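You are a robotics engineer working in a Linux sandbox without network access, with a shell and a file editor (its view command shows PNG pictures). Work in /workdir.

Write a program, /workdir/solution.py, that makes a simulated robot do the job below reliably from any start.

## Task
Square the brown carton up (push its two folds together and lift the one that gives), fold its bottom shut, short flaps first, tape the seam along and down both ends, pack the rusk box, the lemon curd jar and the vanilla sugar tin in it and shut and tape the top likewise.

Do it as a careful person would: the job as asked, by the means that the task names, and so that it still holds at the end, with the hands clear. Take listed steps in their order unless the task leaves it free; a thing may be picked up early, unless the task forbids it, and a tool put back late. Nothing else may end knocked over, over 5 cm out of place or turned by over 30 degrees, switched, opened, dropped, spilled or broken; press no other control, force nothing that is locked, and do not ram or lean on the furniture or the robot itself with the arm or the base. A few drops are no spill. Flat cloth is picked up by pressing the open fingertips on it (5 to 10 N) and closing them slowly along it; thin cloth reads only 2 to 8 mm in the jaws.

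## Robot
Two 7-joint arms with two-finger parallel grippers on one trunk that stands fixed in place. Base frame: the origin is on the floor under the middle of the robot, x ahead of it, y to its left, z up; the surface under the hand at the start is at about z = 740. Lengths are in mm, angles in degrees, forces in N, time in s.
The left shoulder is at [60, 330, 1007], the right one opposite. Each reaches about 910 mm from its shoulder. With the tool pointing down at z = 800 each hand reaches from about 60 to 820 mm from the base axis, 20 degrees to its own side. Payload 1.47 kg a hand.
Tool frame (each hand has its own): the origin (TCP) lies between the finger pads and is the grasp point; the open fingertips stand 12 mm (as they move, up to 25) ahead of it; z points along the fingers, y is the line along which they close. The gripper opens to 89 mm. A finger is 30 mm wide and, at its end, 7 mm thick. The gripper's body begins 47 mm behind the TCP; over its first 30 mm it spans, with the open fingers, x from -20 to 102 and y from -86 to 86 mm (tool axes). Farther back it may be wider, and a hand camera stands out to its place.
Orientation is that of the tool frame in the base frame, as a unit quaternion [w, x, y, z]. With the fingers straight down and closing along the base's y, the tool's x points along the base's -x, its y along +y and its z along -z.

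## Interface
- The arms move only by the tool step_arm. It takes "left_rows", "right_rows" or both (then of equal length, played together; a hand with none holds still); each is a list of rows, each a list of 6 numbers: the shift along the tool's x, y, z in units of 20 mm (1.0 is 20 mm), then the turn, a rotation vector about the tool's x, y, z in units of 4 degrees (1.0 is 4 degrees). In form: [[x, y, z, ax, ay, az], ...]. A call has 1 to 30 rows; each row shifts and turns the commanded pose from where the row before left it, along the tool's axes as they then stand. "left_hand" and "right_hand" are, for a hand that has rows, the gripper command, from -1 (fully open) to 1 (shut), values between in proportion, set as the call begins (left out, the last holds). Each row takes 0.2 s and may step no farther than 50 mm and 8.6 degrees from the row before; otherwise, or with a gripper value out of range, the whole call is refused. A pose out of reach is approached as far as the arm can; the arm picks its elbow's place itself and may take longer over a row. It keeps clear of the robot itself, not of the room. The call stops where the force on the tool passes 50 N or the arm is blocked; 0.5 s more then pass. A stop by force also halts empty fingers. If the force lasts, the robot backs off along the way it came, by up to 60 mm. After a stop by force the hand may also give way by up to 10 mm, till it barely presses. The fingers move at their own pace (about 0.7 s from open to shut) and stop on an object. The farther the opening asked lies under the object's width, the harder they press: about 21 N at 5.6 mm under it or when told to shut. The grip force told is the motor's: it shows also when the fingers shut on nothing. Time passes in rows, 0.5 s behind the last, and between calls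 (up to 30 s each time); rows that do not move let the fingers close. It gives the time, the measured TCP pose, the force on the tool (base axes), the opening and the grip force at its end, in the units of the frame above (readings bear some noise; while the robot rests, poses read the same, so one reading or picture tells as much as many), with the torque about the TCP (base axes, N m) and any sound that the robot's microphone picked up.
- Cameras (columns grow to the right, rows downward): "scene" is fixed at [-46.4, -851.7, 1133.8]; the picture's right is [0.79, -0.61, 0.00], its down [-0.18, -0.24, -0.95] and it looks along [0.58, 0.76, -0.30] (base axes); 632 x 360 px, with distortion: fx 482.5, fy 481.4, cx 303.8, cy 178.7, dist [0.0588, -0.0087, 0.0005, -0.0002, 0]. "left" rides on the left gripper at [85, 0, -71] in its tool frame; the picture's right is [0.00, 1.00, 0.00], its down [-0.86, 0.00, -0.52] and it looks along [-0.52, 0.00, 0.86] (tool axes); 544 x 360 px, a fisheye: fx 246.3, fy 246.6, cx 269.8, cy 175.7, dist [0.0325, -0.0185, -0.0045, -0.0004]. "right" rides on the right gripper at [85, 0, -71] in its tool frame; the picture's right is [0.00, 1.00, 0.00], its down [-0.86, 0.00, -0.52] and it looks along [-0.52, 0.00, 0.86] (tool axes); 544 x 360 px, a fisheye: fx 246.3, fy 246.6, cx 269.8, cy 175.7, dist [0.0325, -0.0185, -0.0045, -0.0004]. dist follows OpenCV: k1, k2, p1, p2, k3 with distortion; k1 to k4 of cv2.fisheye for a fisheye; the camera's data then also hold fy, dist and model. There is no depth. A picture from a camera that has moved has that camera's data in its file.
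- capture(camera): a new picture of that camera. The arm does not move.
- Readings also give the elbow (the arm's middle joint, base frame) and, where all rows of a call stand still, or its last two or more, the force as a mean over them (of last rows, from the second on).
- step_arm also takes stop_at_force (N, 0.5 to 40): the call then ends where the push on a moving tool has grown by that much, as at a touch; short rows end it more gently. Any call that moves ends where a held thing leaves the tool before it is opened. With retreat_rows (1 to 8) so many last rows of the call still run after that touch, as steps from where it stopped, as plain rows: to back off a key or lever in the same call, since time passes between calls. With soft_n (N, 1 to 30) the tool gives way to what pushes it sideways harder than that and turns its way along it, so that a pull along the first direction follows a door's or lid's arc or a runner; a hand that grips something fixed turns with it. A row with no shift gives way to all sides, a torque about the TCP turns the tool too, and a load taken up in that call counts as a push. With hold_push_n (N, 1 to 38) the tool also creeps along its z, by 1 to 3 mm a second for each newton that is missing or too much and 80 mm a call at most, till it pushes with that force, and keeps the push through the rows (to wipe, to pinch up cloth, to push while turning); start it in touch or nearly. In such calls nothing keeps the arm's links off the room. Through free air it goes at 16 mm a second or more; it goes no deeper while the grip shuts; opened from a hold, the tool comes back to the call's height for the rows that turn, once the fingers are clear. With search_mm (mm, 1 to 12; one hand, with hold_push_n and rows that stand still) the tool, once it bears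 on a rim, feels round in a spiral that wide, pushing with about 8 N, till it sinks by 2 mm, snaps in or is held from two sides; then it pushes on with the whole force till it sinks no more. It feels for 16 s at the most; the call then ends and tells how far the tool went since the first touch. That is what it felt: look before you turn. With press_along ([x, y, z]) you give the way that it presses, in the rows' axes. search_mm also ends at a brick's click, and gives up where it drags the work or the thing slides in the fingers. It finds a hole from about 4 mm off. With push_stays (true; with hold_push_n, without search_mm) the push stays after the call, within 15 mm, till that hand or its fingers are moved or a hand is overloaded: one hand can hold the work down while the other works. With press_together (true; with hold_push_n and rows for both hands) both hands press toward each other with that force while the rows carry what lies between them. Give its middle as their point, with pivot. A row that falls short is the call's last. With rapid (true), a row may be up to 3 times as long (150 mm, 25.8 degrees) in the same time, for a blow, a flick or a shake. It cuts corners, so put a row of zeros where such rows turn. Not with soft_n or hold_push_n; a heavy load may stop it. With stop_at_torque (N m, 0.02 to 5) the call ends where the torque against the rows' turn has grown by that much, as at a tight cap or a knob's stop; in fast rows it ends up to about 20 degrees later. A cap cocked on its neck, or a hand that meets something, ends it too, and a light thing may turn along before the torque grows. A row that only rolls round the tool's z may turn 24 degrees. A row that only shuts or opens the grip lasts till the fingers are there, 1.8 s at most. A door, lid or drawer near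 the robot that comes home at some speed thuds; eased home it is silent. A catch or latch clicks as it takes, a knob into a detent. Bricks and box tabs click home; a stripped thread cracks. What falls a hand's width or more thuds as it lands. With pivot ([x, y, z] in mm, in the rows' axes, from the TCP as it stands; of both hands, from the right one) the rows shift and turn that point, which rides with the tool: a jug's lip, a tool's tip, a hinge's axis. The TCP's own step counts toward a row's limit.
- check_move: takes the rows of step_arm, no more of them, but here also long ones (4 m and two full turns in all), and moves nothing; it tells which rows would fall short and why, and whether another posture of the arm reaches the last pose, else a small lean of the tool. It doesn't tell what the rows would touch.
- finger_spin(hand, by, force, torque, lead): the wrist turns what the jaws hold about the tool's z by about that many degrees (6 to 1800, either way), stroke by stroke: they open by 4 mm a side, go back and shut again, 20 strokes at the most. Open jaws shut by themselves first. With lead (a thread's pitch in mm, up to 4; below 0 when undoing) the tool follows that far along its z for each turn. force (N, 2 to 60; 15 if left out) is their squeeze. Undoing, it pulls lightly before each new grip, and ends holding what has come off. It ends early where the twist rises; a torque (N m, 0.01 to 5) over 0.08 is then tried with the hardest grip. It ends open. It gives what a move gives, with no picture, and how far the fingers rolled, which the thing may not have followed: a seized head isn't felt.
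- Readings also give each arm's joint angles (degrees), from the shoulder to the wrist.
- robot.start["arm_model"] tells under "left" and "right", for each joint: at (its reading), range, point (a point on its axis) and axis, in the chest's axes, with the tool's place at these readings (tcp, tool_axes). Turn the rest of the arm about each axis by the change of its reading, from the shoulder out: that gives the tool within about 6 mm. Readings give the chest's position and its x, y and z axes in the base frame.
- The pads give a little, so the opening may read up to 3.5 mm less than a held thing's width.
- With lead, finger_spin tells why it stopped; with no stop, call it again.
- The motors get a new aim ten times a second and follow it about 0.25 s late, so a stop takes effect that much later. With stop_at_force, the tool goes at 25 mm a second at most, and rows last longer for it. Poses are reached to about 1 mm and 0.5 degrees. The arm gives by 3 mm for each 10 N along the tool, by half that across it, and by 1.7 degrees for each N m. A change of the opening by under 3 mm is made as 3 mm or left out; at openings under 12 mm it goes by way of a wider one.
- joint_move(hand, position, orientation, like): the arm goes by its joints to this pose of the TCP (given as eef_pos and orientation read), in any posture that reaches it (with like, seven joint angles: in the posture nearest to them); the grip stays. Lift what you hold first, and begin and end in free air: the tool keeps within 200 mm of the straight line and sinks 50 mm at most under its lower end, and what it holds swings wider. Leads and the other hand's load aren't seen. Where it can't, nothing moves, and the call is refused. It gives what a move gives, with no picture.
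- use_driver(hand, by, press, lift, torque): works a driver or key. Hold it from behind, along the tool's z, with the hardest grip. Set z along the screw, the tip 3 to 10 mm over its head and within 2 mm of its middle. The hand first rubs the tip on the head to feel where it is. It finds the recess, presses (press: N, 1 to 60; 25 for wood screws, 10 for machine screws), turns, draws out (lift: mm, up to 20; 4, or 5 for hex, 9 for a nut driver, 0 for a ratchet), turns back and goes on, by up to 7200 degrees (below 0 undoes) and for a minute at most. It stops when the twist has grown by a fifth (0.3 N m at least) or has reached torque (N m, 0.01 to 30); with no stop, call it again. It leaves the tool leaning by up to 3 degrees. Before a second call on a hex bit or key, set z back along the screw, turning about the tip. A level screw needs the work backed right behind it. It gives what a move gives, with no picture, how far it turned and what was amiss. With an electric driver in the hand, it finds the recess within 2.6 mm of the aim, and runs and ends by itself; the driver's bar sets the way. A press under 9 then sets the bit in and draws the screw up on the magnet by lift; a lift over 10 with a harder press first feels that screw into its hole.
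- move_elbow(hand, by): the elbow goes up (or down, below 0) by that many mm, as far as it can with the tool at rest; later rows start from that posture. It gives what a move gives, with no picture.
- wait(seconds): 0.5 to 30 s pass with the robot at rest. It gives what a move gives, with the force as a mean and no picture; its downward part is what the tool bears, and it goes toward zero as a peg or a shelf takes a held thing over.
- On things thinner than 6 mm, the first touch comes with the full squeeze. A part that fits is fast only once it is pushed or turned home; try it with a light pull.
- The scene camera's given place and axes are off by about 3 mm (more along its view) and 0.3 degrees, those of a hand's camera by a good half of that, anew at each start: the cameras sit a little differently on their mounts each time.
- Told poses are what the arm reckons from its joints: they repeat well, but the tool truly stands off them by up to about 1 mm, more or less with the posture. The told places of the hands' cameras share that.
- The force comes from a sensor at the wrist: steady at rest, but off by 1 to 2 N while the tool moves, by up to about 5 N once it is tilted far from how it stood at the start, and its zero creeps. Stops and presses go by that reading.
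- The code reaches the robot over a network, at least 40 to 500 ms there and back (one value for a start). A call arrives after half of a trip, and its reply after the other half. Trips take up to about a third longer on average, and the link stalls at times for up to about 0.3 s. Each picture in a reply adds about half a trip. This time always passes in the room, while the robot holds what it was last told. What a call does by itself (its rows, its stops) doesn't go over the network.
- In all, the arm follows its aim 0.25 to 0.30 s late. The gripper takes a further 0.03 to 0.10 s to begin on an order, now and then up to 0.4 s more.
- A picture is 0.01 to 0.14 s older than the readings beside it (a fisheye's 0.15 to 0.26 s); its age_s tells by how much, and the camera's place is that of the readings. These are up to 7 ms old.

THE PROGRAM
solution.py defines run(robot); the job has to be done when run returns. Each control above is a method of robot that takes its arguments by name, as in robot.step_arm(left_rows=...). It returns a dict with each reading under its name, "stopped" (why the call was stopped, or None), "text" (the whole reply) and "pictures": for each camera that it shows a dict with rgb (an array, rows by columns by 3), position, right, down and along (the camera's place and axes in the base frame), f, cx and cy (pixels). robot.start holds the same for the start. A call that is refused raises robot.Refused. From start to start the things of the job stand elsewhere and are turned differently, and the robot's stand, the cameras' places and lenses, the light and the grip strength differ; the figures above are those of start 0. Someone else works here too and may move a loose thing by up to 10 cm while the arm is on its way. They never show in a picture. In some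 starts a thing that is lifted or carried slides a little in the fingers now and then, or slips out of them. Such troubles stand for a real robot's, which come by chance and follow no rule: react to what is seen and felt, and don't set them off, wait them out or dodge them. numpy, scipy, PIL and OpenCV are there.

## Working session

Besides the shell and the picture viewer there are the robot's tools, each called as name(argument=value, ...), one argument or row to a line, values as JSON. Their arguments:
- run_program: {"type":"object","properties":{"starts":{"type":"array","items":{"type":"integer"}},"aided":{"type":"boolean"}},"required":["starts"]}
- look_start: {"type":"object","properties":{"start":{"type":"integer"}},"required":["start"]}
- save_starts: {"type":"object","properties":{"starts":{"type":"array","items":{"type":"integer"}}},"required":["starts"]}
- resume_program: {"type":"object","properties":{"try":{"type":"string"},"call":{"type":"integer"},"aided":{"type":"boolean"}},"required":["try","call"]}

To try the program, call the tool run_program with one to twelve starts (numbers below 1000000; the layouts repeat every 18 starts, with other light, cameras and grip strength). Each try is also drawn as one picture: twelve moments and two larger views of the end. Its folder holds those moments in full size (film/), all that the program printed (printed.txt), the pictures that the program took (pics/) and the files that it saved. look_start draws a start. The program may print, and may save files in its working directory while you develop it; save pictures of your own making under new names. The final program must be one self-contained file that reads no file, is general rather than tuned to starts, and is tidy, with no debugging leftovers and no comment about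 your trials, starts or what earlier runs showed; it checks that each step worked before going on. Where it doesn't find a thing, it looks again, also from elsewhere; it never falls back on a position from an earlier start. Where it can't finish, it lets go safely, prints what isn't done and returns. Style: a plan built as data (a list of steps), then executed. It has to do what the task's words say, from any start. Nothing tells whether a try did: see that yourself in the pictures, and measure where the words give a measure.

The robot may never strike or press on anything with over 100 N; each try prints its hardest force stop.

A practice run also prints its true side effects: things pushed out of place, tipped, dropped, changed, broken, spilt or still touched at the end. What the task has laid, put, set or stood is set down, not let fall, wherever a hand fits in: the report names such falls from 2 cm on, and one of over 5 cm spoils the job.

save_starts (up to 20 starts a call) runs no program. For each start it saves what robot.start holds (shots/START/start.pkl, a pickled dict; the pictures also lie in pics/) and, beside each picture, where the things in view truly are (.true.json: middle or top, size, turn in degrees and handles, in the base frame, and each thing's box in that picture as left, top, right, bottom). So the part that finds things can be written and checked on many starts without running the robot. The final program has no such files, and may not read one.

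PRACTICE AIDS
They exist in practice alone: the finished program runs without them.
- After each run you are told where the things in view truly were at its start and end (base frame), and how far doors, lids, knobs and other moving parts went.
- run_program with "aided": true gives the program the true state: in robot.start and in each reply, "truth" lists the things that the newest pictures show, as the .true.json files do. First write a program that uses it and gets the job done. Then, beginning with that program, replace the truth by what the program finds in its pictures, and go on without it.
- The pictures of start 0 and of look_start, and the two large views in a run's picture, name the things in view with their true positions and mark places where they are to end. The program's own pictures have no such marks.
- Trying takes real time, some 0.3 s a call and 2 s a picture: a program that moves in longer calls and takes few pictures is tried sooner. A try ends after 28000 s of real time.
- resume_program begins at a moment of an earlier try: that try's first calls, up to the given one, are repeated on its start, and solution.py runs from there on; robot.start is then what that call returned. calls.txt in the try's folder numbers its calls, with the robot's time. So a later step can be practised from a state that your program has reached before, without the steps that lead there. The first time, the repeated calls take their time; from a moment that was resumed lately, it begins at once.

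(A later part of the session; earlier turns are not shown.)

```bash
cd /workdir && ls runs/086_start2004; tail -n +171 runs/086_start2004/calls.txt | awk 'NR==1{t=$2}{printf "%s:%.0f%s ",$1,$2-t,substr($4,1,1);t=$2}'; echo; ls runs/086_start2004/pics | tr '\n' ' '; cat tmp/pp.py
```

```text
calls.txt
film
film.png
pics
printed.txt
solution.py
171:0s 172:1w 173:0c 174:2s 175:1w 176:0c 177:2s 178:9s 179:1w 180:0c 181:3s 182:1s 183:2s 184:1s 185:1s 186:3s 187:1w 188:0c 189:2s 190:1w 191:0c 192:2s 193:9s 194:1w 195:0c 196:3s 197:1s 198:4s 199:2s 200:2s 201:2s 202:1m 203:4s 204:1w 205:0c 206:6s 207:1w 208:0c 209:3s 210:2s 211:1w 212:0c 213:2s 214:2s 215:1w 216:0c 217:2s 218:1w 219:0c 220:2s 221:1w 222:0c 223:3s 224:8s 225:1w 226:0c 227:3s 228:2s 229:2s 230:1s 231:1s 232:3s 233:1w 234:0c 235:2s 236:1w 237:0c 238:3s 239:8s 240:1w 241:0c 242:3s 243:1s 244:7s 245:1s 246:6s 247:5s 248:1s 249:2s 250:6s 251:1m 252:4s 253:1w 254:0c 255:6s 256:1w 257:0c 258:4s 259:2m 260:1w 261:0c 262:3s 263:2s 264:1w 265:0c 266:3s 267:1w 268:0c 269:3s 270:1w 271:0c 272:3s 273:1w 274:0c 275:3s 276:1w 277:0c 278:2s 279:1w 280:0c 281:5s 282:6s 283:3s 284:4s 285:5s 286:1w 287:0c 288:3s 289:9s 290:1w 291:0c 292:3s 293:1s 294:6s 295:1s 296:3s 297:7s 298:3s 299:2s 300:3s 301:1s 302:3s 303:1w 304:0c 305:3s 306:9s 307:1w 308:0c 309:3s 310:1s 311:2s 312:1s 313:1s 314:0c 
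214_right.json 214_right.png 217_right.json 217_right.png 222_right.json 222_right.png 230_right.json 230_right.png 233_right.json 233_right.png 238_right.json 238_right.png 248_right.json 248_right.png 252_right.json 252_right.png 256_right.json 256_right.png 260_right.json 260_right.png 263_right.json 263_right.png 266_right.json 266_right.png 271_right.json 271_right.png 279_right.json 279_right.png 282_right.json 282_right.png 287_right.json 287_right.png 301_right.json 301_right.png 304_right.json 304_right.png 308_right.json 308_right.png 312_right.json 312_right.png 316_right.json 316_right.png 319_right.json 319_right.png 322_right.json 322_right.png 325_right.json 325_right.png 328_right.json 328_right.png 336_right.json 336_right.png 340_right.json 340_right.png 354_right.json 354_right.png 358_right.json 358_right.png 365_right.json 365_right.png import sys
from PIL import Image,ImageDraw
def pp(run,ns,cols=4,w=408):
    h=w*360//544;o=Image.new('RGB',(w*cols,h*((len(ns)+cols-1)//cols)))
    for k,n in enumerate(ns):
        n=n if '_' in str(n) else f'{int(n):03d}_right'
        im=Image.open(f'/workdir/runs/{run}/pics/{n}.png').convert('RGB').resize((w,h));ImageDraw.Draw(im).text((4,4),n,fill='yellow');o.paste(im,(k%cols*w,k//cols*h))
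    o.save('/workdir/tmp/v.png')
pp(sys.argv[1],sys.argv[2:])
```

View /workdir/runs/086_start2004/film.png

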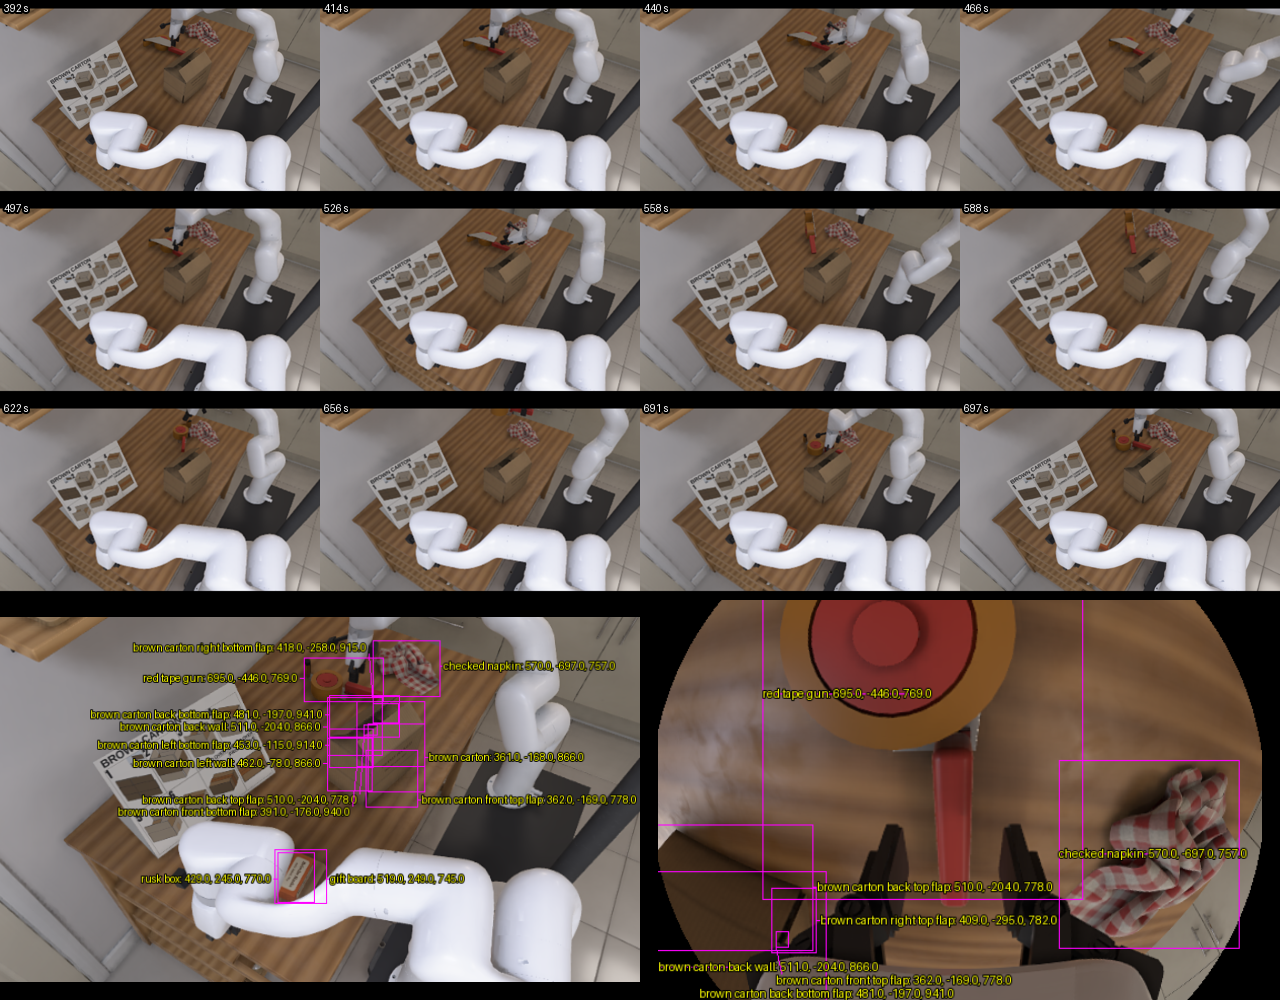

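```bash
cd /workdir; cp job.py solution.py; cmp solution.py keep/job_085.py && awk 'length>120' solution.py | wc -l
```

```text
0
```

run_program(
  starts=[3000,3001,3002,3003,3004,3005,3006,3007,3008,3009,3010,3011],
)

```text
start 3000: the program ran to its end; ended at 1032 s after 418 calls; force stops 0; side effects: none; picture: runs/087_start3000/film.png
truly, at the start (base frame, mm): brown carton middle [423.0, -40.0, 742.0], turned -98.0 degrees; rusk box middle [451.0, 213.0, 770.0], turned -117.0 degrees; brown carton inside top [379.0, -34.0, 818.0], turned -98.0 degrees; lemon curd jar middle [378.0, 266.0, 772.0], turned -120.0 degrees; vanilla sugar tin middle [289.0, 293.0, 770.0], turned -120.0 degrees; brown carton left wall middle [428.0, -6.0, 748.0], turned to 2.0 degrees (shut 90.0, open 0.0); brown carton left top flap middle [512.0, -17.0, 748.0], turned to 0.0 degrees (shut 90.0, open 0.0); brown carton front top flap middle [511.0, -52.0, 742.0], turned to 0.0 degrees (shut 90.0, open 0.0); brown carton back wall middle [402.0, -189.0, 751.0], turned to 178.0 degrees (shut 90.0, open 0.0); brown carton back top flap middle [490.0, -201.0, 751.0], turned to 0.0 degrees (shut 90.0, open 0.0); brown carton left bottom flap middle [343.0, 6.0, 748.0], turned to 0.0 degrees (shut 90.0, open 0.0); brown carton front bottom flap middle [335.0, -28.0, 742.0], turned to 0.0 degrees (shut 90.0, open 0.0); brown carton back bottom flap middle [314.0, -177.0, 751.0], turned to 0.0 degrees (shut 90.0, open 0.0); gift board middle [373.0, 257.0, 745.0], turned -120.0 degrees; red tape gun middle [416.0, -403.0, 769.0], turned -1.0 degrees; carton leaflet middle [782.0, 150.0, 873.0], turned -109.0 degrees
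truly, at the end (base frame, mm): brown carton middle [509.0, -177.0, 792.0], turned -95.0 degrees; red tape gun middle [413.0, -401.0, 769.0], turned -1.0 degrees; brown carton right top flap middle [428.0, -241.0, 839.0], turned to 89.9 degrees (shut 90.0, open 0.0); brown carton right wall middle [423.0, -279.0, 792.0], turned to 92.2 degrees (shut 90.0, open 0.0); checked napkin middle [525.0, -694.0, 758.0], its own corners [[562.0, -661.0, 741.0], [621.0, -752.0, 741.0], [537.0, -791.0, 741.0], [395.0, -585.0, 741.0]], 28% lying open; gift board middle [373.0, 257.0, 745.0], turned -120.0 degrees; brown carton front top flap middle [471.0, -174.0, 843.0], turned to 90.2 degrees (shut 90.0, open 0.0); brown carton back top flap middle [394.0, -161.0, 843.0], turned to 90.3 degrees (shut 90.0, open 0.0); brown carton back wall middle [356.0, -158.0, 792.0], turned to 87.8 degrees (shut 90.0, open 0.0)
truly, parts that move: brown carton left wall turns from 90 (shut) to 0 (open) degrees: 2 at the start, 2 to 135 on the way, 92.2 at the end; brown carton left top flap turns from 90 (shut) to 0 (open) degrees: 0 at the start, 0 to 96 on the way, 89.9 at the end; brown carton front top flap turns from 90 (shut) to 0 (open) degrees: 0 at the start, -96.2 to 90.3 on the way, 90.2 at the end; brown carton back wall turns from 90 (shut) to 0 (open) degrees: 178 at the start, 45 to 178 on the way, 87.8 at the end; brown carton back top flap turns from 90 (shut) to 0 (open) degrees: 0 at the start, -94.4 to 90.5 on the way, 90.3 at the end; brown carton left bottom flap turns from 90 (shut) to 0 (open) degrees: 0 at the start, 0 to 118.9 on the way, 89.7 at the end; brown carton front bottom flap turns from 90 (shut) to 0 (open) degrees: 0 at the start, 0 to 90.5 on the way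, 90 at the end; brown carton back bottom flap turns from 90 (shut) to 0 (open) degrees: 0 at the start, 0 to 90.4 on the way, 90 at the end
The carton is packed, shut and taped.

start 3001: the program ran to its end; ended at 998 s after 413 calls; force stops 0; side effects: none; picture: runs/087_start3001/film.png
truly, at the start (base frame, mm): brown carton middle [385.0, -81.0, 742.0], turned -86.0 degrees; rusk box middle [323.0, 290.0, 770.0], turned 15.0 degrees; brown carton inside top [340.0, -83.0, 818.0], turned -86.0 degrees; lemon curd jar middle [332.0, 200.0, 772.0], turned 12.0 degrees; vanilla sugar tin middle [371.0, 116.0, 770.0], turned 12.0 degrees; brown carton front top flap middle [473.0, -75.0, 742.0], turned to 0.0 degrees (shut 90.0, open 0.0); brown carton back top flap middle [483.0, -224.0, 751.0], turned to 0.0 degrees (shut 90.0, open 0.0); brown carton left top flap middle [467.0, -40.0, 748.0], turned to 0.0 degrees (shut 90.0, open 0.0); brown carton back wall middle [394.0, -230.0, 751.0], turned to 178.0 degrees (shut 90.0, open 0.0); brown carton left wall middle [383.0, -46.0, 748.0], turned to 2.0 degrees (shut 90.0, open 0.0); brown carton front bottom flap middle [296.0, -86.0, 742.0], turned to 0.0 degrees (shut 90.0, open 0.0); brown carton back bottom flap middle [306.0, -236.0, 751.0], turned to 0.0 degrees (shut 90.0, open 0.0); brown carton left bottom flap middle [298.0, -51.0, 748.0], turned to 0.0 degrees (shut 90.0, open 0.0); red tape gun middle [398.0, -406.0, 769.0], turned -1.0 degrees; carton leaflet middle [735.0, 90.0, 873.0], turned -86.0 degrees; gift board middle [342.0, 202.0, 745.0], turned 12.0 degrees
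truly, at the end (base frame, mm): brown carton middle [497.0, -178.0, 792.0], turned -96.0 degrees; red tape gun middle [395.0, -403.0, 769.0], turned -1.0 degrees; brown carton right top flap middle [415.0, -241.0, 839.0], turned to 90.0 degrees (shut 90.0, open 0.0); brown carton right wall middle [409.0, -279.0, 792.0], turned to 92.2 degrees (shut 90.0, open 0.0); checked napkin middle [525.0, -694.0, 758.0], its own corners [[562.0, -661.0, 741.0], [621.0, -752.0, 741.0], [537.0, -791.0, 741.0], [395.0, -585.0, 741.0]], 28% lying open; brown carton front top flap middle [459.0, -174.0, 843.0], turned to 90.2 degrees (shut 90.0, open 0.0); brown carton back top flap middle [383.0, -160.0, 843.0], turned to 90.3 degrees (shut 90.0, open 0.0); gift board middle [342.0, 202.0, 745.0], turned 12.0 degrees; brown carton back wall middle [345.0, -156.0, 792.0], turned to 87.8 degrees (shut 90.0, open 0.0)
truly, parts that move: brown carton front top flap turns from 90 (shut) to 0 (open) degrees: 0 at the start, -94 to 90.3 on the way, 90.2 at the end; brown carton back top flap turns from 90 (shut) to 0 (open) degrees: 0 at the start, -94.9 to 90.5 on the way, 90.3 at the end; brown carton left top flap turns from 90 (shut) to 0 (open) degrees: 0 at the start, 0 to 96.3 on the way, 90 at the end; brown carton back wall turns from 90 (shut) to 0 (open) degrees: 178 at the start, 45 to 178 on the way, 87.8 at the end; brown carton left wall turns from 90 (shut) to 0 (open) degrees: 2 at the start, 2 to 135 on the way, 92.2 at the end; brown carton front bottom flap turns from 90 (shut) to 0 (open) degrees: 0 at the start, 0 to 90.8 on the way, 90 at the end; brown carton back bottom flap turns from 90 (shut) to 0 (open) degrees: 0 at the start, -0.6 to 90.3 on the way, 90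 at the end; brown carton left bottom flap turns from 90 (shut) to 0 (open) degrees: 0 at the start, 0 to 129.7 on the way, 89.7 at the end
The carton is packed, shut and taped.

start 3002: the program ran to its end; ended at 993 s after 421 calls; force stops 0; side effects: none; picture: runs/087_start3002/film.png
truly, at the start (base frame, mm): brown carton middle [452.0, -45.0, 742.0], turned -66.0 degrees; rusk box middle [410.0, 215.0, 770.0], turned 129.0 degrees; brown carton inside top [411.0, -63.0, 818.0], turned -66.0 degrees; lemon curd jar middle [488.0, 261.0, 772.0], turned 126.0 degrees; vanilla sugar tin middle [549.0, 330.0, 770.0], turned 126.0 degrees; gift board middle [482.0, 269.0, 745.0], turned 126.0 degrees; brown carton back wall middle [512.0, -183.0, 751.0], turned to 178.0 degrees (shut 90.0, open 0.0); brown carton back bottom flap middle [431.0, -218.0, 751.0], turned to 0.0 degrees (shut 90.0, open 0.0); brown carton front bottom flap middle [371.0, -81.0, 742.0], turned to 0.0 degrees (shut 90.0, open 0.0); brown carton left wall middle [438.0, -13.0, 748.0], turned to 2.0 degrees (shut 90.0, open 0.0); brown carton left bottom flap middle [360.0, -47.0, 748.0], turned to 0.0 degrees (shut 90.0, open 0.0); brown carton back top flap middle [594.0, -147.0, 751.0], turned to 0.0 degrees (shut 90.0, open 0.0); brown carton front top flap middle [534.0, -10.0, 742.0], turned to 0.0 degrees (shut 90.0, open 0.0); brown carton left top flap middle [516.0, 21.0, 748.0], turned to 0.0 degrees (shut 90.0, open 0.0); carton leaflet middle [802.0, 180.0, 873.0], turned -85.0 degrees; red tape gun middle [480.0, -418.0, 769.0], turned 1.0 degrees
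truly, at the end (base frame, mm): brown carton middle [510.0, -179.0, 792.0], turned -97.0 degrees; red tape gun middle [478.0, -418.0, 769.0], turned 1.0 degrees; brown carton right top flap middle [427.0, -240.0, 839.0], turned to 90.0 degrees (shut 90.0, open 0.0); brown carton right wall middle [421.0, -278.0, 792.0], turned to 92.3 degrees (shut 90.0, open 0.0); gift board middle [482.0, 269.0, 745.0], turned 126.0 degrees; checked napkin middle [575.0, -694.0, 758.0], its own corners [[612.0, -661.0, 741.0], [671.0, -752.0, 741.0], [587.0, -791.0, 741.0], [445.0, -585.0, 741.0]], 28% lying open; brown carton front top flap middle [472.0, -174.0, 843.0], turned to 90.2 degrees (shut 90.0, open 0.0); brown carton back top flap middle [396.0, -159.0, 843.0], turned to 90.3 degrees (shut 90.0, open 0.0); brown carton back wall middle [358.0, -155.0, 792.0], turned to 87.7 degrees (shut 90.0, open 0.0)
truly, parts that move: brown carton back wall turns from 90 (shut) to 0 (open) degrees: 178 at the start, 45 to 178 on the way, 87.7 at the end; brown carton back bottom flap turns from 90 (shut) to 0 (open) degrees: 0 at the start, -1.1 to 90.3 on the way, 90 at the end; brown carton front bottom flap turns from 90 (shut) to 0 (open) degrees: 0 at the start, 0 to 90.6 on the way, 90 at the end; brown carton left wall turns from 90 (shut) to 0 (open) degrees: 2 at the start, 2 to 135 on the way, 92.3 at the end; brown carton left bottom flap turns from 90 (shut) to 0 (open) degrees: 0 at the start, 0 to 129.5 on the way, 89.7 at the end; brown carton back top flap turns from 90 (shut) to 0 (open) degrees: 0 at the start, -94.5 to 90.5 on the way, 90.3 at the end; brown carton front top flap turns from 90 (shut) to 0 (open) degrees: 0 at the start, -95.5 to 90.3 on the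 way, 90.2 at the end; brown carton left top flap turns from 90 (shut) to 0 (open) degrees: 0 at the start, 0 to 96 on the way, 90 at the end
The carton is packed, shut and taped.

start 3003: the program ran to its end; ended at 1306 s after 495 calls; force stops 0; side effects: none; picture: runs/087_start3003/film.png
truly, at the start (base frame, mm): brown carton middle [413.0, -229.0, 742.0], turned -99.0 degrees; rusk box middle [390.0, 33.0, 770.0], turned 135.0 degrees; brown carton inside top [369.0, -222.0, 818.0], turned -99.0 degrees; lemon curd jar middle [464.0, 86.0, 772.0], turned 132.0 degrees; vanilla sugar tin middle [517.0, 161.0, 770.0], turned 132.0 degrees; gift board middle [457.0, 93.0, 745.0], turned 132.0 degrees; brown carton left wall middle [419.0, -194.0, 748.0], turned to 2.0 degrees (shut 90.0, open 0.0); brown carton left bottom flap middle [335.0, -180.0, 748.0], turned to 0.0 degrees (shut 90.0, open 0.0); brown carton front bottom flap middle [326.0, -215.0, 742.0], turned to 0.0 degrees (shut 90.0, open 0.0); brown carton left top flap middle [503.0, -208.0, 748.0], turned to 0.0 degrees (shut 90.0, open 0.0); brown carton front top flap middle [501.0, -243.0, 742.0], turned to 0.0 degrees (shut 90.0, open 0.0); brown carton back wall middle [389.0, -377.0, 751.0], turned to 178.0 degrees (shut 90.0, open 0.0); brown carton back bottom flap middle [302.0, -362.0, 751.0], turned to 0.0 degrees (shut 90.0, open 0.0); brown carton back top flap middle [477.0, -391.0, 751.0], turned to 0.0 degrees (shut 90.0, open 0.0); carton leaflet middle [761.0, -67.0, 873.0], turned -89.0 degrees
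truly, at the end (base frame, mm): brown carton middle [510.0, -230.0, 792.0], turned -96.0 degrees; red tape gun middle [370.0, -605.0, 769.0], turned 9.0 degrees; brown carton right top flap middle [428.0, -292.0, 839.0], turned to 89.9 degrees (shut 90.0, open 0.0); brown carton right wall middle [422.0, -330.0, 792.0], turned to 92.2 degrees (shut 90.0, open 0.0); brown carton front top flap middle [472.0, -226.0, 843.0], turned to 90.1 degrees (shut 90.0, open 0.0); brown carton back top flap middle [396.0, -212.0, 843.0], turned to 90.2 degrees (shut 90.0, open 0.0); brown carton back wall middle [358.0, -207.0, 792.0], turned to 87.8 degrees (shut 90.0, open 0.0); brown carton left top flap middle [441.0, -145.0, 839.0], turned to 89.9 degrees (shut 90.0, open 0.0)
truly, parts that move: brown carton left wall turns from 90 (shut) to 0 (open) degrees: 2 at the start, 2 to 135 on the way, 92.2 at the end; brown carton left bottom flap turns from 90 (shut) to 0 (open) degrees: 0 at the start, 0 to 133.5 on the way, 89.7 at the end; brown carton front bottom flap turns from 90 (shut) to 0 (open) degrees: 0 at the start, 0 to 90.6 on the way, 90 at the end; brown carton left top flap turns from 90 (shut) to 0 (open) degrees: 0 at the start, 0 to 97.5 on the way, 89.9 at the end; brown carton front top flap turns from 90 (shut) to 0 (open) degrees: 0 at the start, -94.8 to 90.3 on the way, 90.1 at the end; brown carton back wall turns from 90 (shut) to 0 (open) degrees: 178 at the start, 45 to 178 on the way, 87.8 at the end; brown carton back bottom flap turns from 90 (shut) to 0 (open) degrees: 0 at the start, 0 to 90.3 on the way, 90 at the end; brown carton back top flap turns from 90 (shut) to 0 (open) degrees: 0 at the start, -95.5 to 90.3 on the way, 90.2 at the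 end
Could not fold the long top flaps: the left hand does not find the carton.
Could not fold the long top flaps: the left hand does not find the carton.
Could not fold the long top flaps: the left hand does not find the carton.
The carton is packed, shut and taped.

start 3004: the program ran to its end; ended at 1185 s after 465 calls; force stops 0; side effects: none; picture: runs/087_start3004/film.png
truly, at the start (base frame, mm): brown carton middle [458.0, -285.0, 742.0], turned -92.0 degrees; rusk box middle [511.0, -62.0, 770.0], turned -149.0 degrees; brown carton inside top [413.0, -284.0, 818.0], turned -92.0 degrees; lemon curd jar middle [478.0, 22.0, 772.0], turned -152.0 degrees; vanilla sugar tin middle [418.0, 93.0, 770.0], turned -152.0 degrees; brown carton back wall middle [452.0, -435.0, 751.0], turned to 178.0 degrees (shut 90.0, open 0.0); brown carton back bottom flap middle [364.0, -432.0, 751.0], turned to 0.0 degrees (shut 90.0, open 0.0); brown carton back top flap middle [541.0, -438.0, 751.0], turned to 0.0 degrees (shut 90.0, open 0.0); gift board middle [469.0, 18.0, 745.0], turned -152.0 degrees; red tape gun middle [464.0, -637.0, 769.0], turned 12.0 degrees; brown carton front bottom flap middle [369.0, -282.0, 742.0], turned to 0.0 degrees (shut 90.0, open 0.0); brown carton front top flap middle [547.0, -288.0, 742.0], turned to 0.0 degrees (shut 90.0, open 0.0); brown carton left wall middle [459.0, -250.0, 748.0], turned to 2.0 degrees (shut 90.0, open 0.0); brown carton left bottom flap middle [374.0, -247.0, 748.0], turned to 0.0 degrees (shut 90.0, open 0.0); brown carton left top flap middle [544.0, -253.0, 748.0], turned to 0.0 degrees (shut 90.0, open 0.0); carton leaflet middle [827.0, -52.0, 873.0], turned -82.0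 degrees
truly, at the end (base frame, mm): brown carton middle [508.0, -307.0, 792.0], turned -100.0 degrees; brown carton right top flap middle [421.0, -363.0, 839.0], turned to 89.9 degrees (shut 90.0, open 0.0); brown carton right wall middle [413.0, -401.0, 792.0], turned to 92.2 degrees (shut 90.0, open 0.0); brown carton front top flap middle [470.0, -300.0, 843.0], turned to 90.2 degrees (shut 90.0, open 0.0); brown carton back top flap middle [396.0, -281.0, 843.0], turned to 90.3 degrees (shut 90.0, open 0.0); red tape gun middle [457.0, -635.0, 769.0], turned 13.0 degrees; brown carton back wall middle [358.0, -274.0, 792.0], turned to 87.8 degrees (shut 90.0, open 0.0); brown carton left top flap middle [445.0, -218.0, 839.0], turned to 89.9 degrees (shut 90.0, open 0.0); brown carton left wall middle [453.0, -181.0, 792.0], turned to 92.2 degrees (shut 90.0, open 0.0)
truly, parts that move: brown carton back wall turns from 90 (shut) to 0 (open) degrees: 178 at the start, 45 to 178 on the way, 87.8 at the end; brown carton back bottom flap turns from 90 (shut) to 0 (open) degrees: 0 at the start, 0 to 90.3 on the way, 90 at the end; brown carton back top flap turns from 90 (shut) to 0 (open) degrees: 0 at the start, -94.7 to 90.3 on the way, 90.3 at the end; brown carton front bottom flap turns from 90 (shut) to 0 (open) degrees: 0 at the start, 0 to 90.8 on the way, 90 at the end; brown carton front top flap turns from 90 (shut) to 0 (open) degrees: 0 at the start, -94.4 to 90.3 on the way, 90.2 at the end; brown carton left wall turns from 90 (shut) to 0 (open) degrees: 2 at the start, 2 to 135 on the way, 92.2 at the end; brown carton left bottom flap turns from 90 (shut) to 0 (open) degrees: 0 at the start, 0 to 129.1 on the way, 89.7 at the end; brown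 carton left top flap turns from 90 (shut) to 0 (open) degrees: 0 at the start, 0 to 98.1 on the way, 89.9 at the end
Could not tape the top seam and both ends: the right hand lost what it held.
The carton is packed, shut and taped.

start 3005: the program ran to its end; ended at 1002 s after 482 calls; force stops 0; side effects: none; picture: runs/087_start3005/film.png
truly, at the start (base frame, mm): brown carton middle [361.0, -94.0, 742.0], turned -92.0 degrees; rusk box middle [431.0, 275.0, 770.0], turned 30.0 degrees; brown carton inside top [316.0, -92.0, 818.0], turned -92.0 degrees; lemon curd jar middle [464.0, 190.0, 772.0], turned 27.0 degrees; vanilla sugar tin middle [523.0, 119.0, 770.0], turned 27.0 degrees; gift board middle [473.0, 195.0, 745.0], turned 27.0 degrees; brown carton front top flap middle [449.0, -98.0, 742.0], turned to 0.0 degrees (shut 90.0, open 0.0); brown carton left top flap middle [447.0, -63.0, 748.0], turned to 0.0 degrees (shut 90.0, open 0.0); brown carton back top flap middle [443.0, -248.0, 751.0], turned to 0.0 degrees (shut 90.0, open 0.0); brown carton left wall middle [362.0, -59.0, 748.0], turned to 2.0 degrees (shut 90.0, open 0.0); brown carton back wall middle [354.0, -244.0, 751.0], turned to 178.0 degrees (shut 90.0, open 0.0); brown carton left bottom flap middle [277.0, -55.0, 748.0], turned to 0.0 degrees (shut 90.0, open 0.0); brown carton front bottom flap middle [272.0, -90.0, 742.0], turned to 0.0 degrees (shut 90.0, open 0.0); brown carton back bottom flap middle [265.0, -240.0, 751.0], turned to 0.0 degrees (shut 90.0, open 0.0); carton leaflet middle [776.0, 60.0, 873.0], turned -99.0 degrees
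truly, at the end (base frame, mm): brown carton middle [507.0, -180.0, 792.0], turned -96.0 degrees; rusk box middle [436.0, -169.0, 764.0], turned -6.0 degrees; lemon curd jar middle [411.0, -240.0, 770.0], turned 153.0 degrees; vanilla sugar tin middle [547.0, -138.0, 768.0], turned -153.0 degrees; brown carton right top flap middle [420.0, -280.0, 877.0], turned to -0.0 degrees (shut 90.0, open 0.0); brown carton right wall middle [420.0, -280.0, 792.0], turned to 92.4 degrees (shut 90.0, open 0.0); brown carton front top flap middle [537.0, -183.0, 867.0], turned to -51.4 degrees (shut 90.0, open 0.0); brown carton right bottom flap middle [425.0, -242.0, 746.0], turned to 89.9 degrees (shut 90.0, open 0.0); checked napkin middle [525.0, -744.0, 758.0], its own corners [[562.0, -711.0, 741.0], [621.0, -802.0, 741.0], [537.0, -841.0, 741.0], [395.0, -635.0, 741.0]], 28% lying open; brown carton back top flap middle [326.0, -155.0, 867.0], turned to -51.2 degrees (shut 90.0, open 0.0); red tape gun middle [696.0, -526.0, 769.0], turned 4.0 degrees; brown carton back wall middle [355.0, -158.0, 792.0], turned to 87.6 degrees (shut 90.0, open 0.0); gift board middle [473.0, 195.0, 745.0], turned 27.0 degrees; brown carton front bottom flap middle [469.0, -176.0, 742.0], turned to 90.2 degrees (shut 90.0, open 0.0)
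truly, parts that move: brown carton front top flap turns from 90 (shut) to 0 (open) degrees: 0 at the start, -94.7 to 1.9 on the way, -51.4 at the end; brown carton left top flap turns from 90 (shut) to 0 (open) degrees: 0 at the start, 0 to 0 on the way, 0 at the end; brown carton back top flap turns from 90 (shut) to 0 (open) degrees: 0 at the start, -94.3 to 5.5 on the way, -51.2 at the end; brown carton left wall turns from 90 (shut) to 0 (open) degrees: 2 at the start, 2 to 135 on the way, 92.4 at the end; brown carton back wall turns from 90 (shut) to 0 (open) degrees: 178 at the start, 45 to 178 on the way, 87.6 at the end; brown carton left bottom flap turns from 90 (shut) to 0 (open) degrees: 0 at the start, 0 to 129.4 on the way, 89.9 at the end; brown carton front bottom flap turns from 90 (shut) to 0 (open) degrees: 0 at the start, 0 to 90.5 on the way, 90.2 at the end; brown carton back bottom flap turns from 90 (shut) to 0 (open) degrees: 0 at the start, 0 to 90.3 on the way, 90.2 at the end
Could not pack the vanilla sugar tin: the right hand lost what it held.
Could not pack the vanilla sugar tin: the vanilla sugar tin is nowhere to be seen.
Could not pack the vanilla sugar tin: the vanilla sugar tin is nowhere to be seen.
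Could not pack the vanilla sugar tin: the vanilla sugar tin is nowhere to be seen.
Could not pack the vanilla sugar tin: the vanilla sugar tin is nowhere to be seen.
Not done: pack the vanilla sugar tin; raise the long top flaps; fold the short top flaps; have the tape gun at hand; fold the long top flaps; tape the top seam and both ends; put the tape gun down; have the tape gun out of the way; check the tape on the top; put the tape gun back; take the hands clear.

start 3006: the program ran to its end; ended at 1170 s after 443 calls; force stops 0; side effects: none; picture: runs/087_start3006/film.png
truly, at the start (base frame, mm): brown carton middle [399.0, -190.0, 742.0], turned -68.0 degrees; rusk box middle [342.0, 223.0, 770.0], turned 23.0 degrees; brown carton inside top [357.0, -207.0, 818.0], turned -68.0 degrees; lemon curd jar middle [363.0, 135.0, 772.0], turned 20.0 degrees; vanilla sugar tin middle [412.0, 57.0, 770.0], turned 20.0 degrees; brown carton back top flap middle [538.0, -295.0, 751.0], turned to 0.0 degrees (shut 90.0, open 0.0); brown carton back wall middle [455.0, -328.0, 751.0], turned to 178.0 degrees (shut 90.0, open 0.0); brown carton front top flap middle [481.0, -156.0, 742.0], turned to 0.0 degrees (shut 90.0, open 0.0); brown carton back bottom flap middle [373.0, -362.0, 751.0], turned to 0.0 degrees (shut 90.0, open 0.0); brown carton left top flap middle [464.0, -125.0, 748.0], turned to 0.0 degrees (shut 90.0, open 0.0); red tape gun middle [421.0, -525.0, 769.0], turned 2.0 degrees; brown carton left wall middle [385.0, -157.0, 748.0], turned to 2.0 degrees (shut 90.0, open 0.0); gift board middle [372.0, 138.0, 745.0], turned 20.0 degrees; brown carton front bottom flap middle [316.0, -223.0, 742.0], turned to 0.0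 degrees (shut 90.0, open 0.0); brown carton left bottom flap middle [307.0, -189.0, 748.0], turned to 0.0 degrees (shut 90.0, open 0.0); carton leaflet middle [698.0, 23.0, 873.0], turned -90.0 degrees
truly, at the end (base frame, mm): brown carton middle [497.0, -188.0, 792.0], turned -96.0 degrees; red tape gun middle [422.0, -522.0, 769.0], turned 2.0 degrees; brown carton right top flap middle [414.0, -251.0, 839.0], turned to 90.0 degrees (shut 90.0, open 0.0); brown carton right wall middle [409.0, -288.0, 792.0], turned to 92.2 degrees (shut 90.0, open 0.0); brown carton front top flap middle [459.0, -184.0, 843.0], turned to 90.2 degrees (shut 90.0, open 0.0); brown carton back top flap middle [382.0, -170.0, 843.0], turned to 90.3 degrees (shut 90.0, open 0.0); brown carton back wall middle [344.0, -166.0, 792.0], turned to 87.8 degrees (shut 90.0, open 0.0); checked napkin middle [525.0, -794.0, 758.0], its own corners [[562.0, -761.0, 741.0], [621.0, -852.0, 741.0], [537.0, -891.0, 741.0], [395.0, -685.0, 741.0]], 28% lying open; brown carton left top flap middle [427.0, -104.0, 839.0], turned to 90.0 degrees (shut 90.0, open 0.0)
truly, parts that move: brown carton back top flap turns from 90 (shut) to 0 (open) degrees: 0 at the start, -94.6 to 90.4 on the way, 90.3 at the end; brown carton back wall turns from 90 (shut) to 0 (open) degrees: 178 at the start, 45 to 178 on the way, 87.8 at the end; brown carton front top flap turns from 90 (shut) to 0 (open) degrees: 0 at the start, -94.1 to 90.3 on the way, 90.2 at the end; brown carton back bottom flap turns from 90 (shut) to 0 (open) degrees: 0 at the start, 0 to 90.3 on the way, 90 at the end; brown carton left top flap turns from 90 (shut) to 0 (open) degrees: 0 at the start, 0 to 95.7 on the way, 90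 at the end; brown carton left wall turns from 90 (shut) to 0 (open) degrees: 2 at the start, 2 to 135 on the way, 92.2 at the end; brown carton front bottom flap turns from 90 (shut) to 0 (open) degrees: 0 at the start, 0 to 90.6 on the way, 90 at the end; brown carton left bottom flap turns from 90 (shut) to 0 (open) degrees: 0 at the start, 0 to 133.4 on the way, 89.7 at the end
Could not put the tape gun down: the right hand lost what it held.
The carton is packed, shut and taped.

start 3007: the program ran to its end; ended at 1005 s after 411 calls; force stops 0; side effects: none; picture: runs/087_start3007/film.png
truly, at the start (base frame, mm): brown carton middle [369.0, -206.0, 742.0], turned -98.0 degrees; rusk box middle [524.0, 103.0, 770.0], turned -108.0 degrees; brown carton inside top [325.0, -200.0, 818.0], turned -98.0 degrees; lemon curd jar middle [444.0, 144.0, 772.0], turned -111.0 degrees; vanilla sugar tin middle [352.0, 157.0, 770.0], turned -111.0 degrees; brown carton left top flap middle [458.0, -183.0, 748.0], turned to 0.0 degrees (shut 90.0, open 0.0); brown carton front top flap middle [457.0, -219.0, 742.0], turned to 0.0 degrees (shut 90.0, open 0.0); brown carton back top flap middle [436.0, -367.0, 751.0], turned to 0.0 degrees (shut 90.0, open 0.0); gift board middle [440.0, 135.0, 745.0], turned -111.0 degrees; brown carton left wall middle [374.0, -171.0, 748.0], turned to 2.0 degrees (shut 90.0, open 0.0); brown carton right top flap middle [428.0, -401.0, 744.0], turned to -0.0 degrees (shut 90.0, open 0.0); brown carton back wall middle [348.0, -355.0, 751.0], turned to 178.0 degrees (shut 90.0, open 0.0); brown carton right wall middle [343.0, -390.0, 744.0], turned to 2.0 degrees (shut 90.0, open 0.0); brown carton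 left bottom flap middle [290.0, -160.0, 748.0], turned to 0.0 degrees (shut 90.0, open 0.0); brown carton front bottom flap middle [281.0, -194.0, 742.0], turned to 0.0 degrees (shut 90.0, open 0.0); brown carton back bottom flap middle [260.0, -342.0, 751.0], turned to 0.0 degrees (shut 90.0, open 0.0)
truly, at the end (base frame, mm): brown carton middle [507.0, -182.0, 792.0], turned -95.0 degrees; red tape gun middle [438.0, -550.0, 769.0], turned 18.0 degrees; brown carton right top flap middle [426.0, -245.0, 839.0], turned to 89.9 degrees (shut 90.0, open 0.0); brown carton right wall middle [420.0, -283.0, 792.0], turned to 92.2 degrees (shut 90.0, open 0.0); brown carton front top flap middle [469.0, -178.0, 843.0], turned to 90.1 degrees (shut 90.0, open 0.0); brown carton back top flap middle [393.0, -165.0, 843.0], turned to 90.3 degrees (shut 90.0, open 0.0); brown carton back wall middle [355.0, -161.0, 792.0], turned to 87.8 degrees (shut 90.0, open 0.0); brown carton left top flap middle [437.0, -98.0, 839.0], turned to 89.9 degrees (shut 90.0, open 0.0)
truly, parts that move: brown carton left top flap turns from 90 (shut) to 0 (open) degrees: 0 at the start, 0 to 95.6 on the way, 89.9 at the end; brown carton front top flap turns from 90 (shut) to 0 (open) degrees: 0 at the start, -94.8 to 90.3 on the way, 90.1 at the end; brown carton back top flap turns from 90 (shut) to 0 (open) degrees: 0 at the start, -93.8 to 90.4 on the way, 90.3 at the end; brown carton left wall turns from 90 (shut) to 0 (open) degrees: 2 at the start, 2 to 135 on the way, 92.2 at the end; brown carton right top flap turns from 90 (shut) to 0 (open) degrees: -0 at the start, -0 to 95.2 on the way, 89.9 at the end; brown carton back wall turns from 90 (shut) to 0 (open) degrees: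 178 at the start, 45 to 178 on the way, 87.8 at the end; brown carton right wall turns from 90 (shut) to 0 (open) degrees: 2 at the start, 2 to 135 on the way, 92.2 at the end; brown carton left bottom flap turns from 90 (shut) to 0 (open) degrees: 0 at the start, 0 to 130.2 on the way, 89.7 at the end
The carton is packed, shut and taped.

start 3008: the program ran to its end; ended at 1113 s after 409 calls; force stops 0; side effects: none; picture: runs/087_start3008/film.png
truly, at the start (base frame, mm): brown carton middle [417.0, -209.0, 742.0], turned -94.0 degrees; rusk box middle [420.0, 157.0, 770.0], turned 4.0 degrees; brown carton inside top [372.0, -206.0, 818.0], turned -94.0 degrees; lemon curd jar middle [411.0, 67.0, 772.0], turned 1.0 degrees; vanilla sugar tin middle [433.0, -23.0, 770.0], turned 1.0 degrees; gift board middle [421.0, 67.0, 745.0], turned 1.0 degrees; brown carton back wall middle [406.0, -358.0, 751.0], turned to 178.0 degrees (shut 90.0, open 0.0); brown carton back top flap middle [495.0, -365.0, 751.0], turned to 0.0 degrees (shut 90.0, open 0.0); brown carton front top flap middle [505.0, -215.0, 742.0], turned to 0.0 degrees (shut 90.0, open 0.0); brown carton left wall middle [419.0, -174.0, 748.0], turned to 2.0 degrees (shut 90.0, open 0.0); brown carton left top flap middle [504.0, -180.0, 748.0], turned to 0.0 degrees (shut 90.0, open 0.0); brown carton back bottom flap middle [317.0, -352.0, 751.0], turned to 0.0 degrees (shut 90.0, open 0.0); brown carton front bottom flap middle [328.0, -202.0, 742.0], turned to 0.0 degrees (shut 90.0, open 0.0); brown carton left bottom flap middle [334.0, -168.0, 748.0], turned to 0.0 degrees (shut 90.0, open 0.0); red tape gun middle [440.0, -554.0, 769.0], turned -3.0 degrees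; carton leaflet middle [828.0, -35.0, 873.0], turned -94.0 degrees
truly, at the end (base frame, mm): brown carton middle [507.0, -270.0, 792.0], turned -99.0 degrees; brown carton right top flap middle [422.0, -329.0, 839.0], turned to 89.9 degrees (shut 90.0, open 0.0); brown carton right wall middle [414.0, -366.0, 792.0], turned to 92.2 degrees (shut 90.0, open 0.0); red tape gun middle [438.0, -551.0, 769.0], turned -3.0 degrees; brown carton front top flap middle [469.0, -264.0, 843.0], turned to 90.2 degrees (shut 90.0, open 0.0); brown carton back top flap middle [393.0, -247.0, 843.0], turned to 90.3 degrees (shut 90.0, open 0.0); brown carton back wall middle [356.0, -241.0, 792.0], turned to 87.8 degrees (shut 90.0, open 0.0); brown carton left top flap middle [441.0, -182.0, 839.0], turned to 89.9 degrees (shut 90.0, open 0.0); brown carton left wall middle [448.0, -145.0, 792.0], turned to 92.2 degrees (shut 90.0, open 0.0)
truly, parts that move: brown carton back wall turns from 90 (shut) to 0 (open) degrees: 178 at the start, 45 to 178 on the way, 87.8 at the end; brown carton back top flap turns from 90 (shut) to 0 (open) degrees: 0 at the start, -94.7 to 90.4 on the way, 90.3 at the end; brown carton front top flap turns from 90 (shut) to 0 (open) degrees: 0 at the start, -96.2 to 90.3 on the way, 90.2 at the end; brown carton left wall turns from 90 (shut) to 0 (open) degrees: 2 at the start, 2 to 135 on the way, 92.2 at the end; brown carton left top flap turns from 90 (shut) to 0 (open) degrees: 0 at the start, 0 to 96 on the way, 89.9 at the end; brown carton back bottom flap turns from 90 (shut) to 0 (open) degrees: 0 at the start, 0 to 90.3 on the way, 90 at the end; brown carton front bottom flap turns from 90 (shut) to 0 (open) degrees: 0 at the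 start, 0 to 90.6 on the way, 90 at the end; brown carton left bottom flap turns from 90 (shut) to 0 (open) degrees: 0 at the start, 0 to 129.8 on the way, 89.7 at the end
The carton is packed, shut and taped.

start 3009: the program ran to its end; ended at 1013 s after 424 calls; force stops 0; side effects: none; picture: runs/087_start3009/film.png
truly, at the start (base frame, mm): brown carton middle [421.0, -54.0, 742.0], turned -94.0 degrees; rusk box middle [457.0, 310.0, 770.0], turned -50.0 degrees; brown carton inside top [376.0, -51.0, 818.0], turned -94.0 degrees; lemon curd jar middle [379.0, 264.0, 772.0], turned -53.0 degrees; vanilla sugar tin middle [319.0, 193.0, 770.0], turned -53.0 degrees; brown carton left wall middle [423.0, -19.0, 748.0], turned to 2.0 degrees (shut 90.0, open 0.0); brown carton left top flap middle [508.0, -25.0, 748.0], turned to 0.0 degrees (shut 90.0, open 0.0); brown carton front top flap middle [509.0, -60.0, 742.0], turned to 0.0 degrees (shut 90.0, open 0.0); gift board middle [385.0, 256.0, 745.0], turned -53.0 degrees; brown carton left bottom flap middle [338.0, -13.0, 748.0], turned to 0.0 degrees (shut 90.0, open 0.0); brown carton front bottom flap middle [332.0, -48.0, 742.0], turned to 0.0 degrees (shut 90.0, open 0.0); brown carton back wall middle [411.0, -204.0, 751.0], turned to 178.0 degrees (shut 90.0, open 0.0); brown carton back top flap middle [499.0, -209.0, 751.0], turned to 0.0 degrees (shut 90.0, open 0.0); brown carton back bottom flap middle [322.0, -198.0, 751.0], turned to 0.0 degrees (shut 90.0, open 0.0); carton leaflet middle [736.0, 146.0, 873.0], turned -97.0 degrees
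truly, at the end (base frame, mm): brown carton middle [502.0, -180.0, 792.0], turned -96.0 degrees; red tape gun middle [414.0, -454.0, 769.0], turned 15.0 degrees; brown carton right top flap middle [420.0, -244.0, 839.0], turned to 89.9 degrees (shut 90.0, open 0.0); brown carton right wall middle [415.0, -281.0, 792.0], turned to 92.1 degrees (shut 90.0, open 0.0); checked napkin middle [525.0, -694.0, 758.0], its own corners [[562.0, -661.0, 741.0], [621.0, -752.0, 741.0], [537.0, -791.0, 741.0], [395.0, -585.0, 741.0]], 28% lying open; gift board middle [385.0, 256.0, 745.0], turned -53.0 degrees; brown carton front top flap middle [464.0, -177.0, 843.0], turned to 90.1 degrees (shut 90.0, open 0.0); brown carton back top flap middle [388.0, -163.0, 843.0], turned to 90.3 degrees (shut 90.0, open 0.0); brown carton back wall middle [350.0, -160.0, 792.0], turned to 87.9 degrees (shut 90.0, open 0.0); brown carton left top flap middle [431.0, -97.0, 839.0], turned to 89.9 degrees (shut 90.0, open 0.0)
truly, parts that move: brown carton left wall turns from 90 (shut) to 0 (open) degrees: 2 at the start, 2 to 135 on the way, 92.1 at the end; brown carton left top flap turns from 90 (shut) to 0 (open) degrees: 0 at the start, 0 to 96.6 on the way, 89.9 at the end; brown carton front top flap turns from 90 (shut) to 0 (open) degrees: 0 at the start, -94.8 to 90.3 on the way, 90.1 at the end; brown carton left bottom flap turns from 90 (shut) to 0 (open) degrees: 0 at the start, 0 to 147.9 on the way, 89.7 at the end; brown carton front bottom flap turns from 90 (shut) to 0 (open) degrees: 0 at the start, 0 to 90.5 on the way, 90 at the end; brown carton back wall turns from 90 (shut) to 0 (open) degrees: 178 at the start, 45 to 178 on the way, 87.9 at the end; brown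 carton back top flap turns from 90 (shut) to 0 (open) degrees: 0 at the start, -95 to 90.5 on the way, 90.3 at the end; brown carton back bottom flap turns from 90 (shut) to 0 (open) degrees: 0 at the start, -0.9 to 90.3 on the way, 90 at the end
The carton is packed, shut and taped.

start 3010: the program ran to its end; ended at 1221 s after 446 calls; force stops 0; side effects: none; picture: runs/087_start3010/film.png
truly, at the start (base frame, mm): brown carton middle [508.0, -181.0, 742.0], turned -66.0 degrees; rusk box middle [490.0, 55.0, 770.0], turned 127.0 degrees; brown carton inside top [467.0, -199.0, 818.0], turned -66.0 degrees; lemon curd jar middle [571.0, 96.0, 772.0], turned 124.0 degrees; vanilla sugar tin middle [635.0, 163.0, 770.0], turned 124.0 degrees; gift board middle [565.0, 105.0, 745.0], turned 124.0 degrees; brown carton left bottom flap middle [416.0, -183.0, 748.0], turned to 0.0 degrees (shut 90.0, open 0.0); brown carton front bottom flap middle [427.0, -217.0, 742.0], turned to 0.0 degrees (shut 90.0, open 0.0); brown carton back bottom flap middle [487.0, -354.0, 751.0], turned to 0.0 degrees (shut 90.0, open 0.0); brown carton left wall middle [494.0, -149.0, 748.0], turned to 2.0 degrees (shut 90.0, open 0.0); brown carton back wall middle [568.0, -319.0, 751.0], turned to 178.0 degrees (shut 90.0, open 0.0); brown carton left top flap middle [572.0, -115.0, 748.0], turned to 0.0 degrees (shut 90.0, open 0.0); brown carton front top flap middle [590.0, -146.0, 742.0], turned to 0.0 degrees (shut 90.0, open 0.0); brown carton back top flap middle [649.0, -283.0, 751.0], turned to 0.0 degrees (shut 90.0, open 0.0)
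truly, at the end (base frame, mm): brown carton middle [510.0, -183.0, 792.0], turned -95.0 degrees; brown carton right top flap middle [429.0, -247.0, 839.0], turned to 90.0 degrees (shut 90.0, open 0.0); brown carton right wall middle [424.0, -285.0, 792.0], turned to 92.2 degrees (shut 90.0, open 0.0); red tape gun middle [573.0, -608.0, 769.0], turned 20.0 degrees; brown carton front top flap middle [472.0, -180.0, 843.0], turned to 90.3 degrees (shut 90.0, open 0.0); brown carton back top flap middle [396.0, -167.0, 843.0], turned to 90.3 degrees (shut 90.0, open 0.0); brown carton back wall middle [358.0, -164.0, 792.0], turned to 87.8 degrees (shut 90.0, open 0.0); brown carton left top flap middle [439.0, -100.0, 839.0], turned to 90.0 degrees (shut 90.0, open 0.0)
truly, parts that move: brown carton left bottom flap turns from 90 (shut) to 0 (open) degrees: 0 at the start, 0 to 136.3 on the way, 89.7 at the end; brown carton front bottom flap turns from 90 (shut) to 0 (open) degrees: 0 at the start, 0 to 90.5 on the way, 90 at the end; brown carton back bottom flap turns from 90 (shut) to 0 (open) degrees: 0 at the start, -0.3 to 90.3 on the way, 90 at the end; brown carton left wall turns from 90 (shut) to 0 (open) degrees: 2 at the start, 2 to 135 on the way, 92.2 at the end; brown carton back wall turns from 90 (shut) to 0 (open) degrees: 178 at the start, 45 to 178 on the way, 87.8 at the end; brown carton left top flap turns from 90 (shut) to 0 (open) degrees: 0 at the start, 0 to 96.2 on the way, 90 at the end; brown carton front top flap turns from 90 (shut) to 0 (open) degrees: 0 at the start, -94.8 to 90.3 on the way, 90.3 at the end; brown carton back top flap turns from 90 (shut) to 0 (open) degrees: 0 at the start, -94.9 to 90.5 on the way, 90.3 at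 the end
Could not put the tape gun down: the right hand lost what it held.
The carton is packed, shut and taped.

start 3011: the program ran to its end; ended at 1121 s after 455 calls; force stops 0; side effects: none; picture: runs/087_start3011/film.png
truly, at the start (base frame, mm): brown carton middle [516.0, -166.0, 742.0], turned -79.0 degrees; rusk box middle [466.0, 81.0, 770.0], turned 164.0 degrees; brown carton inside top [473.0, -175.0, 818.0], turned -79.0 degrees; lemon curd jar middle [504.0, 163.0, 772.0], turned 161.0 degrees; vanilla sugar tin middle [515.0, 254.0, 770.0], turned 161.0 degrees; gift board middle [495.0, 166.0, 745.0], turned 161.0 degrees; brown carton left bottom flap middle [426.0, -148.0, 748.0], turned to 0.0 degrees (shut 90.0, open 0.0); brown carton front bottom flap middle [429.0, -183.0, 742.0], turned to 0.0 degrees (shut 90.0, open 0.0); brown carton left wall middle [510.0, -132.0, 748.0], turned to 2.0 degrees (shut 90.0, open 0.0); brown carton back bottom flap middle [458.0, -330.0, 751.0], turned to 0.0 degrees (shut 90.0, open 0.0); brown carton back wall middle [545.0, -313.0, 751.0], turned to 178.0 degrees (shut 90.0, open 0.0); brown carton right bottom flap middle [468.0, -364.0, 744.0], turned to -0.0 degrees (shut 90.0, open 0.0); brown carton left top flap middle [593.0, -116.0, 748.0], turned to 0.0 degrees (shut 90.0, open 0.0); brown carton front top flap middle [604.0, -149.0, 742.0], turned to 0.0 degrees (shut 90.0, open 0.0); brown carton right wall middle [552.0, -348.0, 744.0], turned to 2.0 degrees (shut 90.0, open 0.0); brown carton back top flap middle [632.0, -297.0, 751.0], turned to 0.0 degrees (shut 90.0, open 0.0)
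truly, at the end (base frame, mm): brown carton middle [516.0, -180.0, 792.0], turned -96.0 degrees; red tape gun middle [435.0, -541.0, 769.0], turned 8.0 degrees; brown carton right top flap middle [434.0, -242.0, 839.0], turned to 90.0 degrees (shut 90.0, open 0.0); brown carton right wall middle [428.0, -280.0, 792.0], turned to 92.2 degrees (shut 90.0, open 0.0); brown carton front top flap middle [478.0, -176.0, 843.0], turned to 90.1 degrees (shut 90.0, open 0.0); brown carton back top flap middle [402.0, -162.0, 843.0], turned to 90.3 degrees (shut 90.0, open 0.0); brown carton back wall middle [364.0, -158.0, 792.0], turned to 87.8 degrees (shut 90.0, open 0.0); checked napkin middle [575.0, -794.0, 758.0], its own corners [[612.0, -761.0, 741.0], [671.0, -852.0, 741.0], [587.0, -891.0, 741.0], [445.0, -685.0, 741.0]], 28% lying open; gift board middle [495.0, 166.0, 745.0], turned 161.0 degrees; brown carton left top flap middle [446.0, -96.0, 839.0], turned to 89.9 degrees (shut 90.0, open 0.0)
truly, parts that move: brown carton left bottom flap turns from 90 (shut) to 0 (open) degrees: 0 at the start, 0 to 128.5 on the way, 89.7 at the end; brown carton front bottom flap turns from 90 (shut) to 0 (open) degrees: 0 at the start, 0 to 90.6 on the way, 90 at the end; brown carton left wall turns from 90 (shut) to 0 (open) degrees: 2 at the start, 2 to 135 on the way, 92.2 at the end; brown carton back bottom flap turns from 90 (shut) to 0 (open) degrees: 0 at the start, 0 to 90.3 on the way, 90 at the end; brown carton back wall turns from 90 (shut) to 0 (open) degrees: 178 at the start, 45 to 178 on the way, 87.8 at the end; brown carton right bottom flap turns from 90 (shut) to 0 (open) degrees: -0 at the start, -0 to 133 on the way, 89.7 at the end; brown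 carton left top flap turns from 90 (shut) to 0 (open) degrees: 0 at the start, 0 to 96.3 on the way, 89.9 at the end; brown carton front top flap turns from 90 (shut) to 0 (open) degrees: 0 at the start, -94.9 to 90.3 on the way, 90.1 at the end
Could not pack the vanilla sugar tin: the left hand lost what it held.
Could not put the tape gun down: the right hand lost what it held.
The carton is packed, shut and taped.
```

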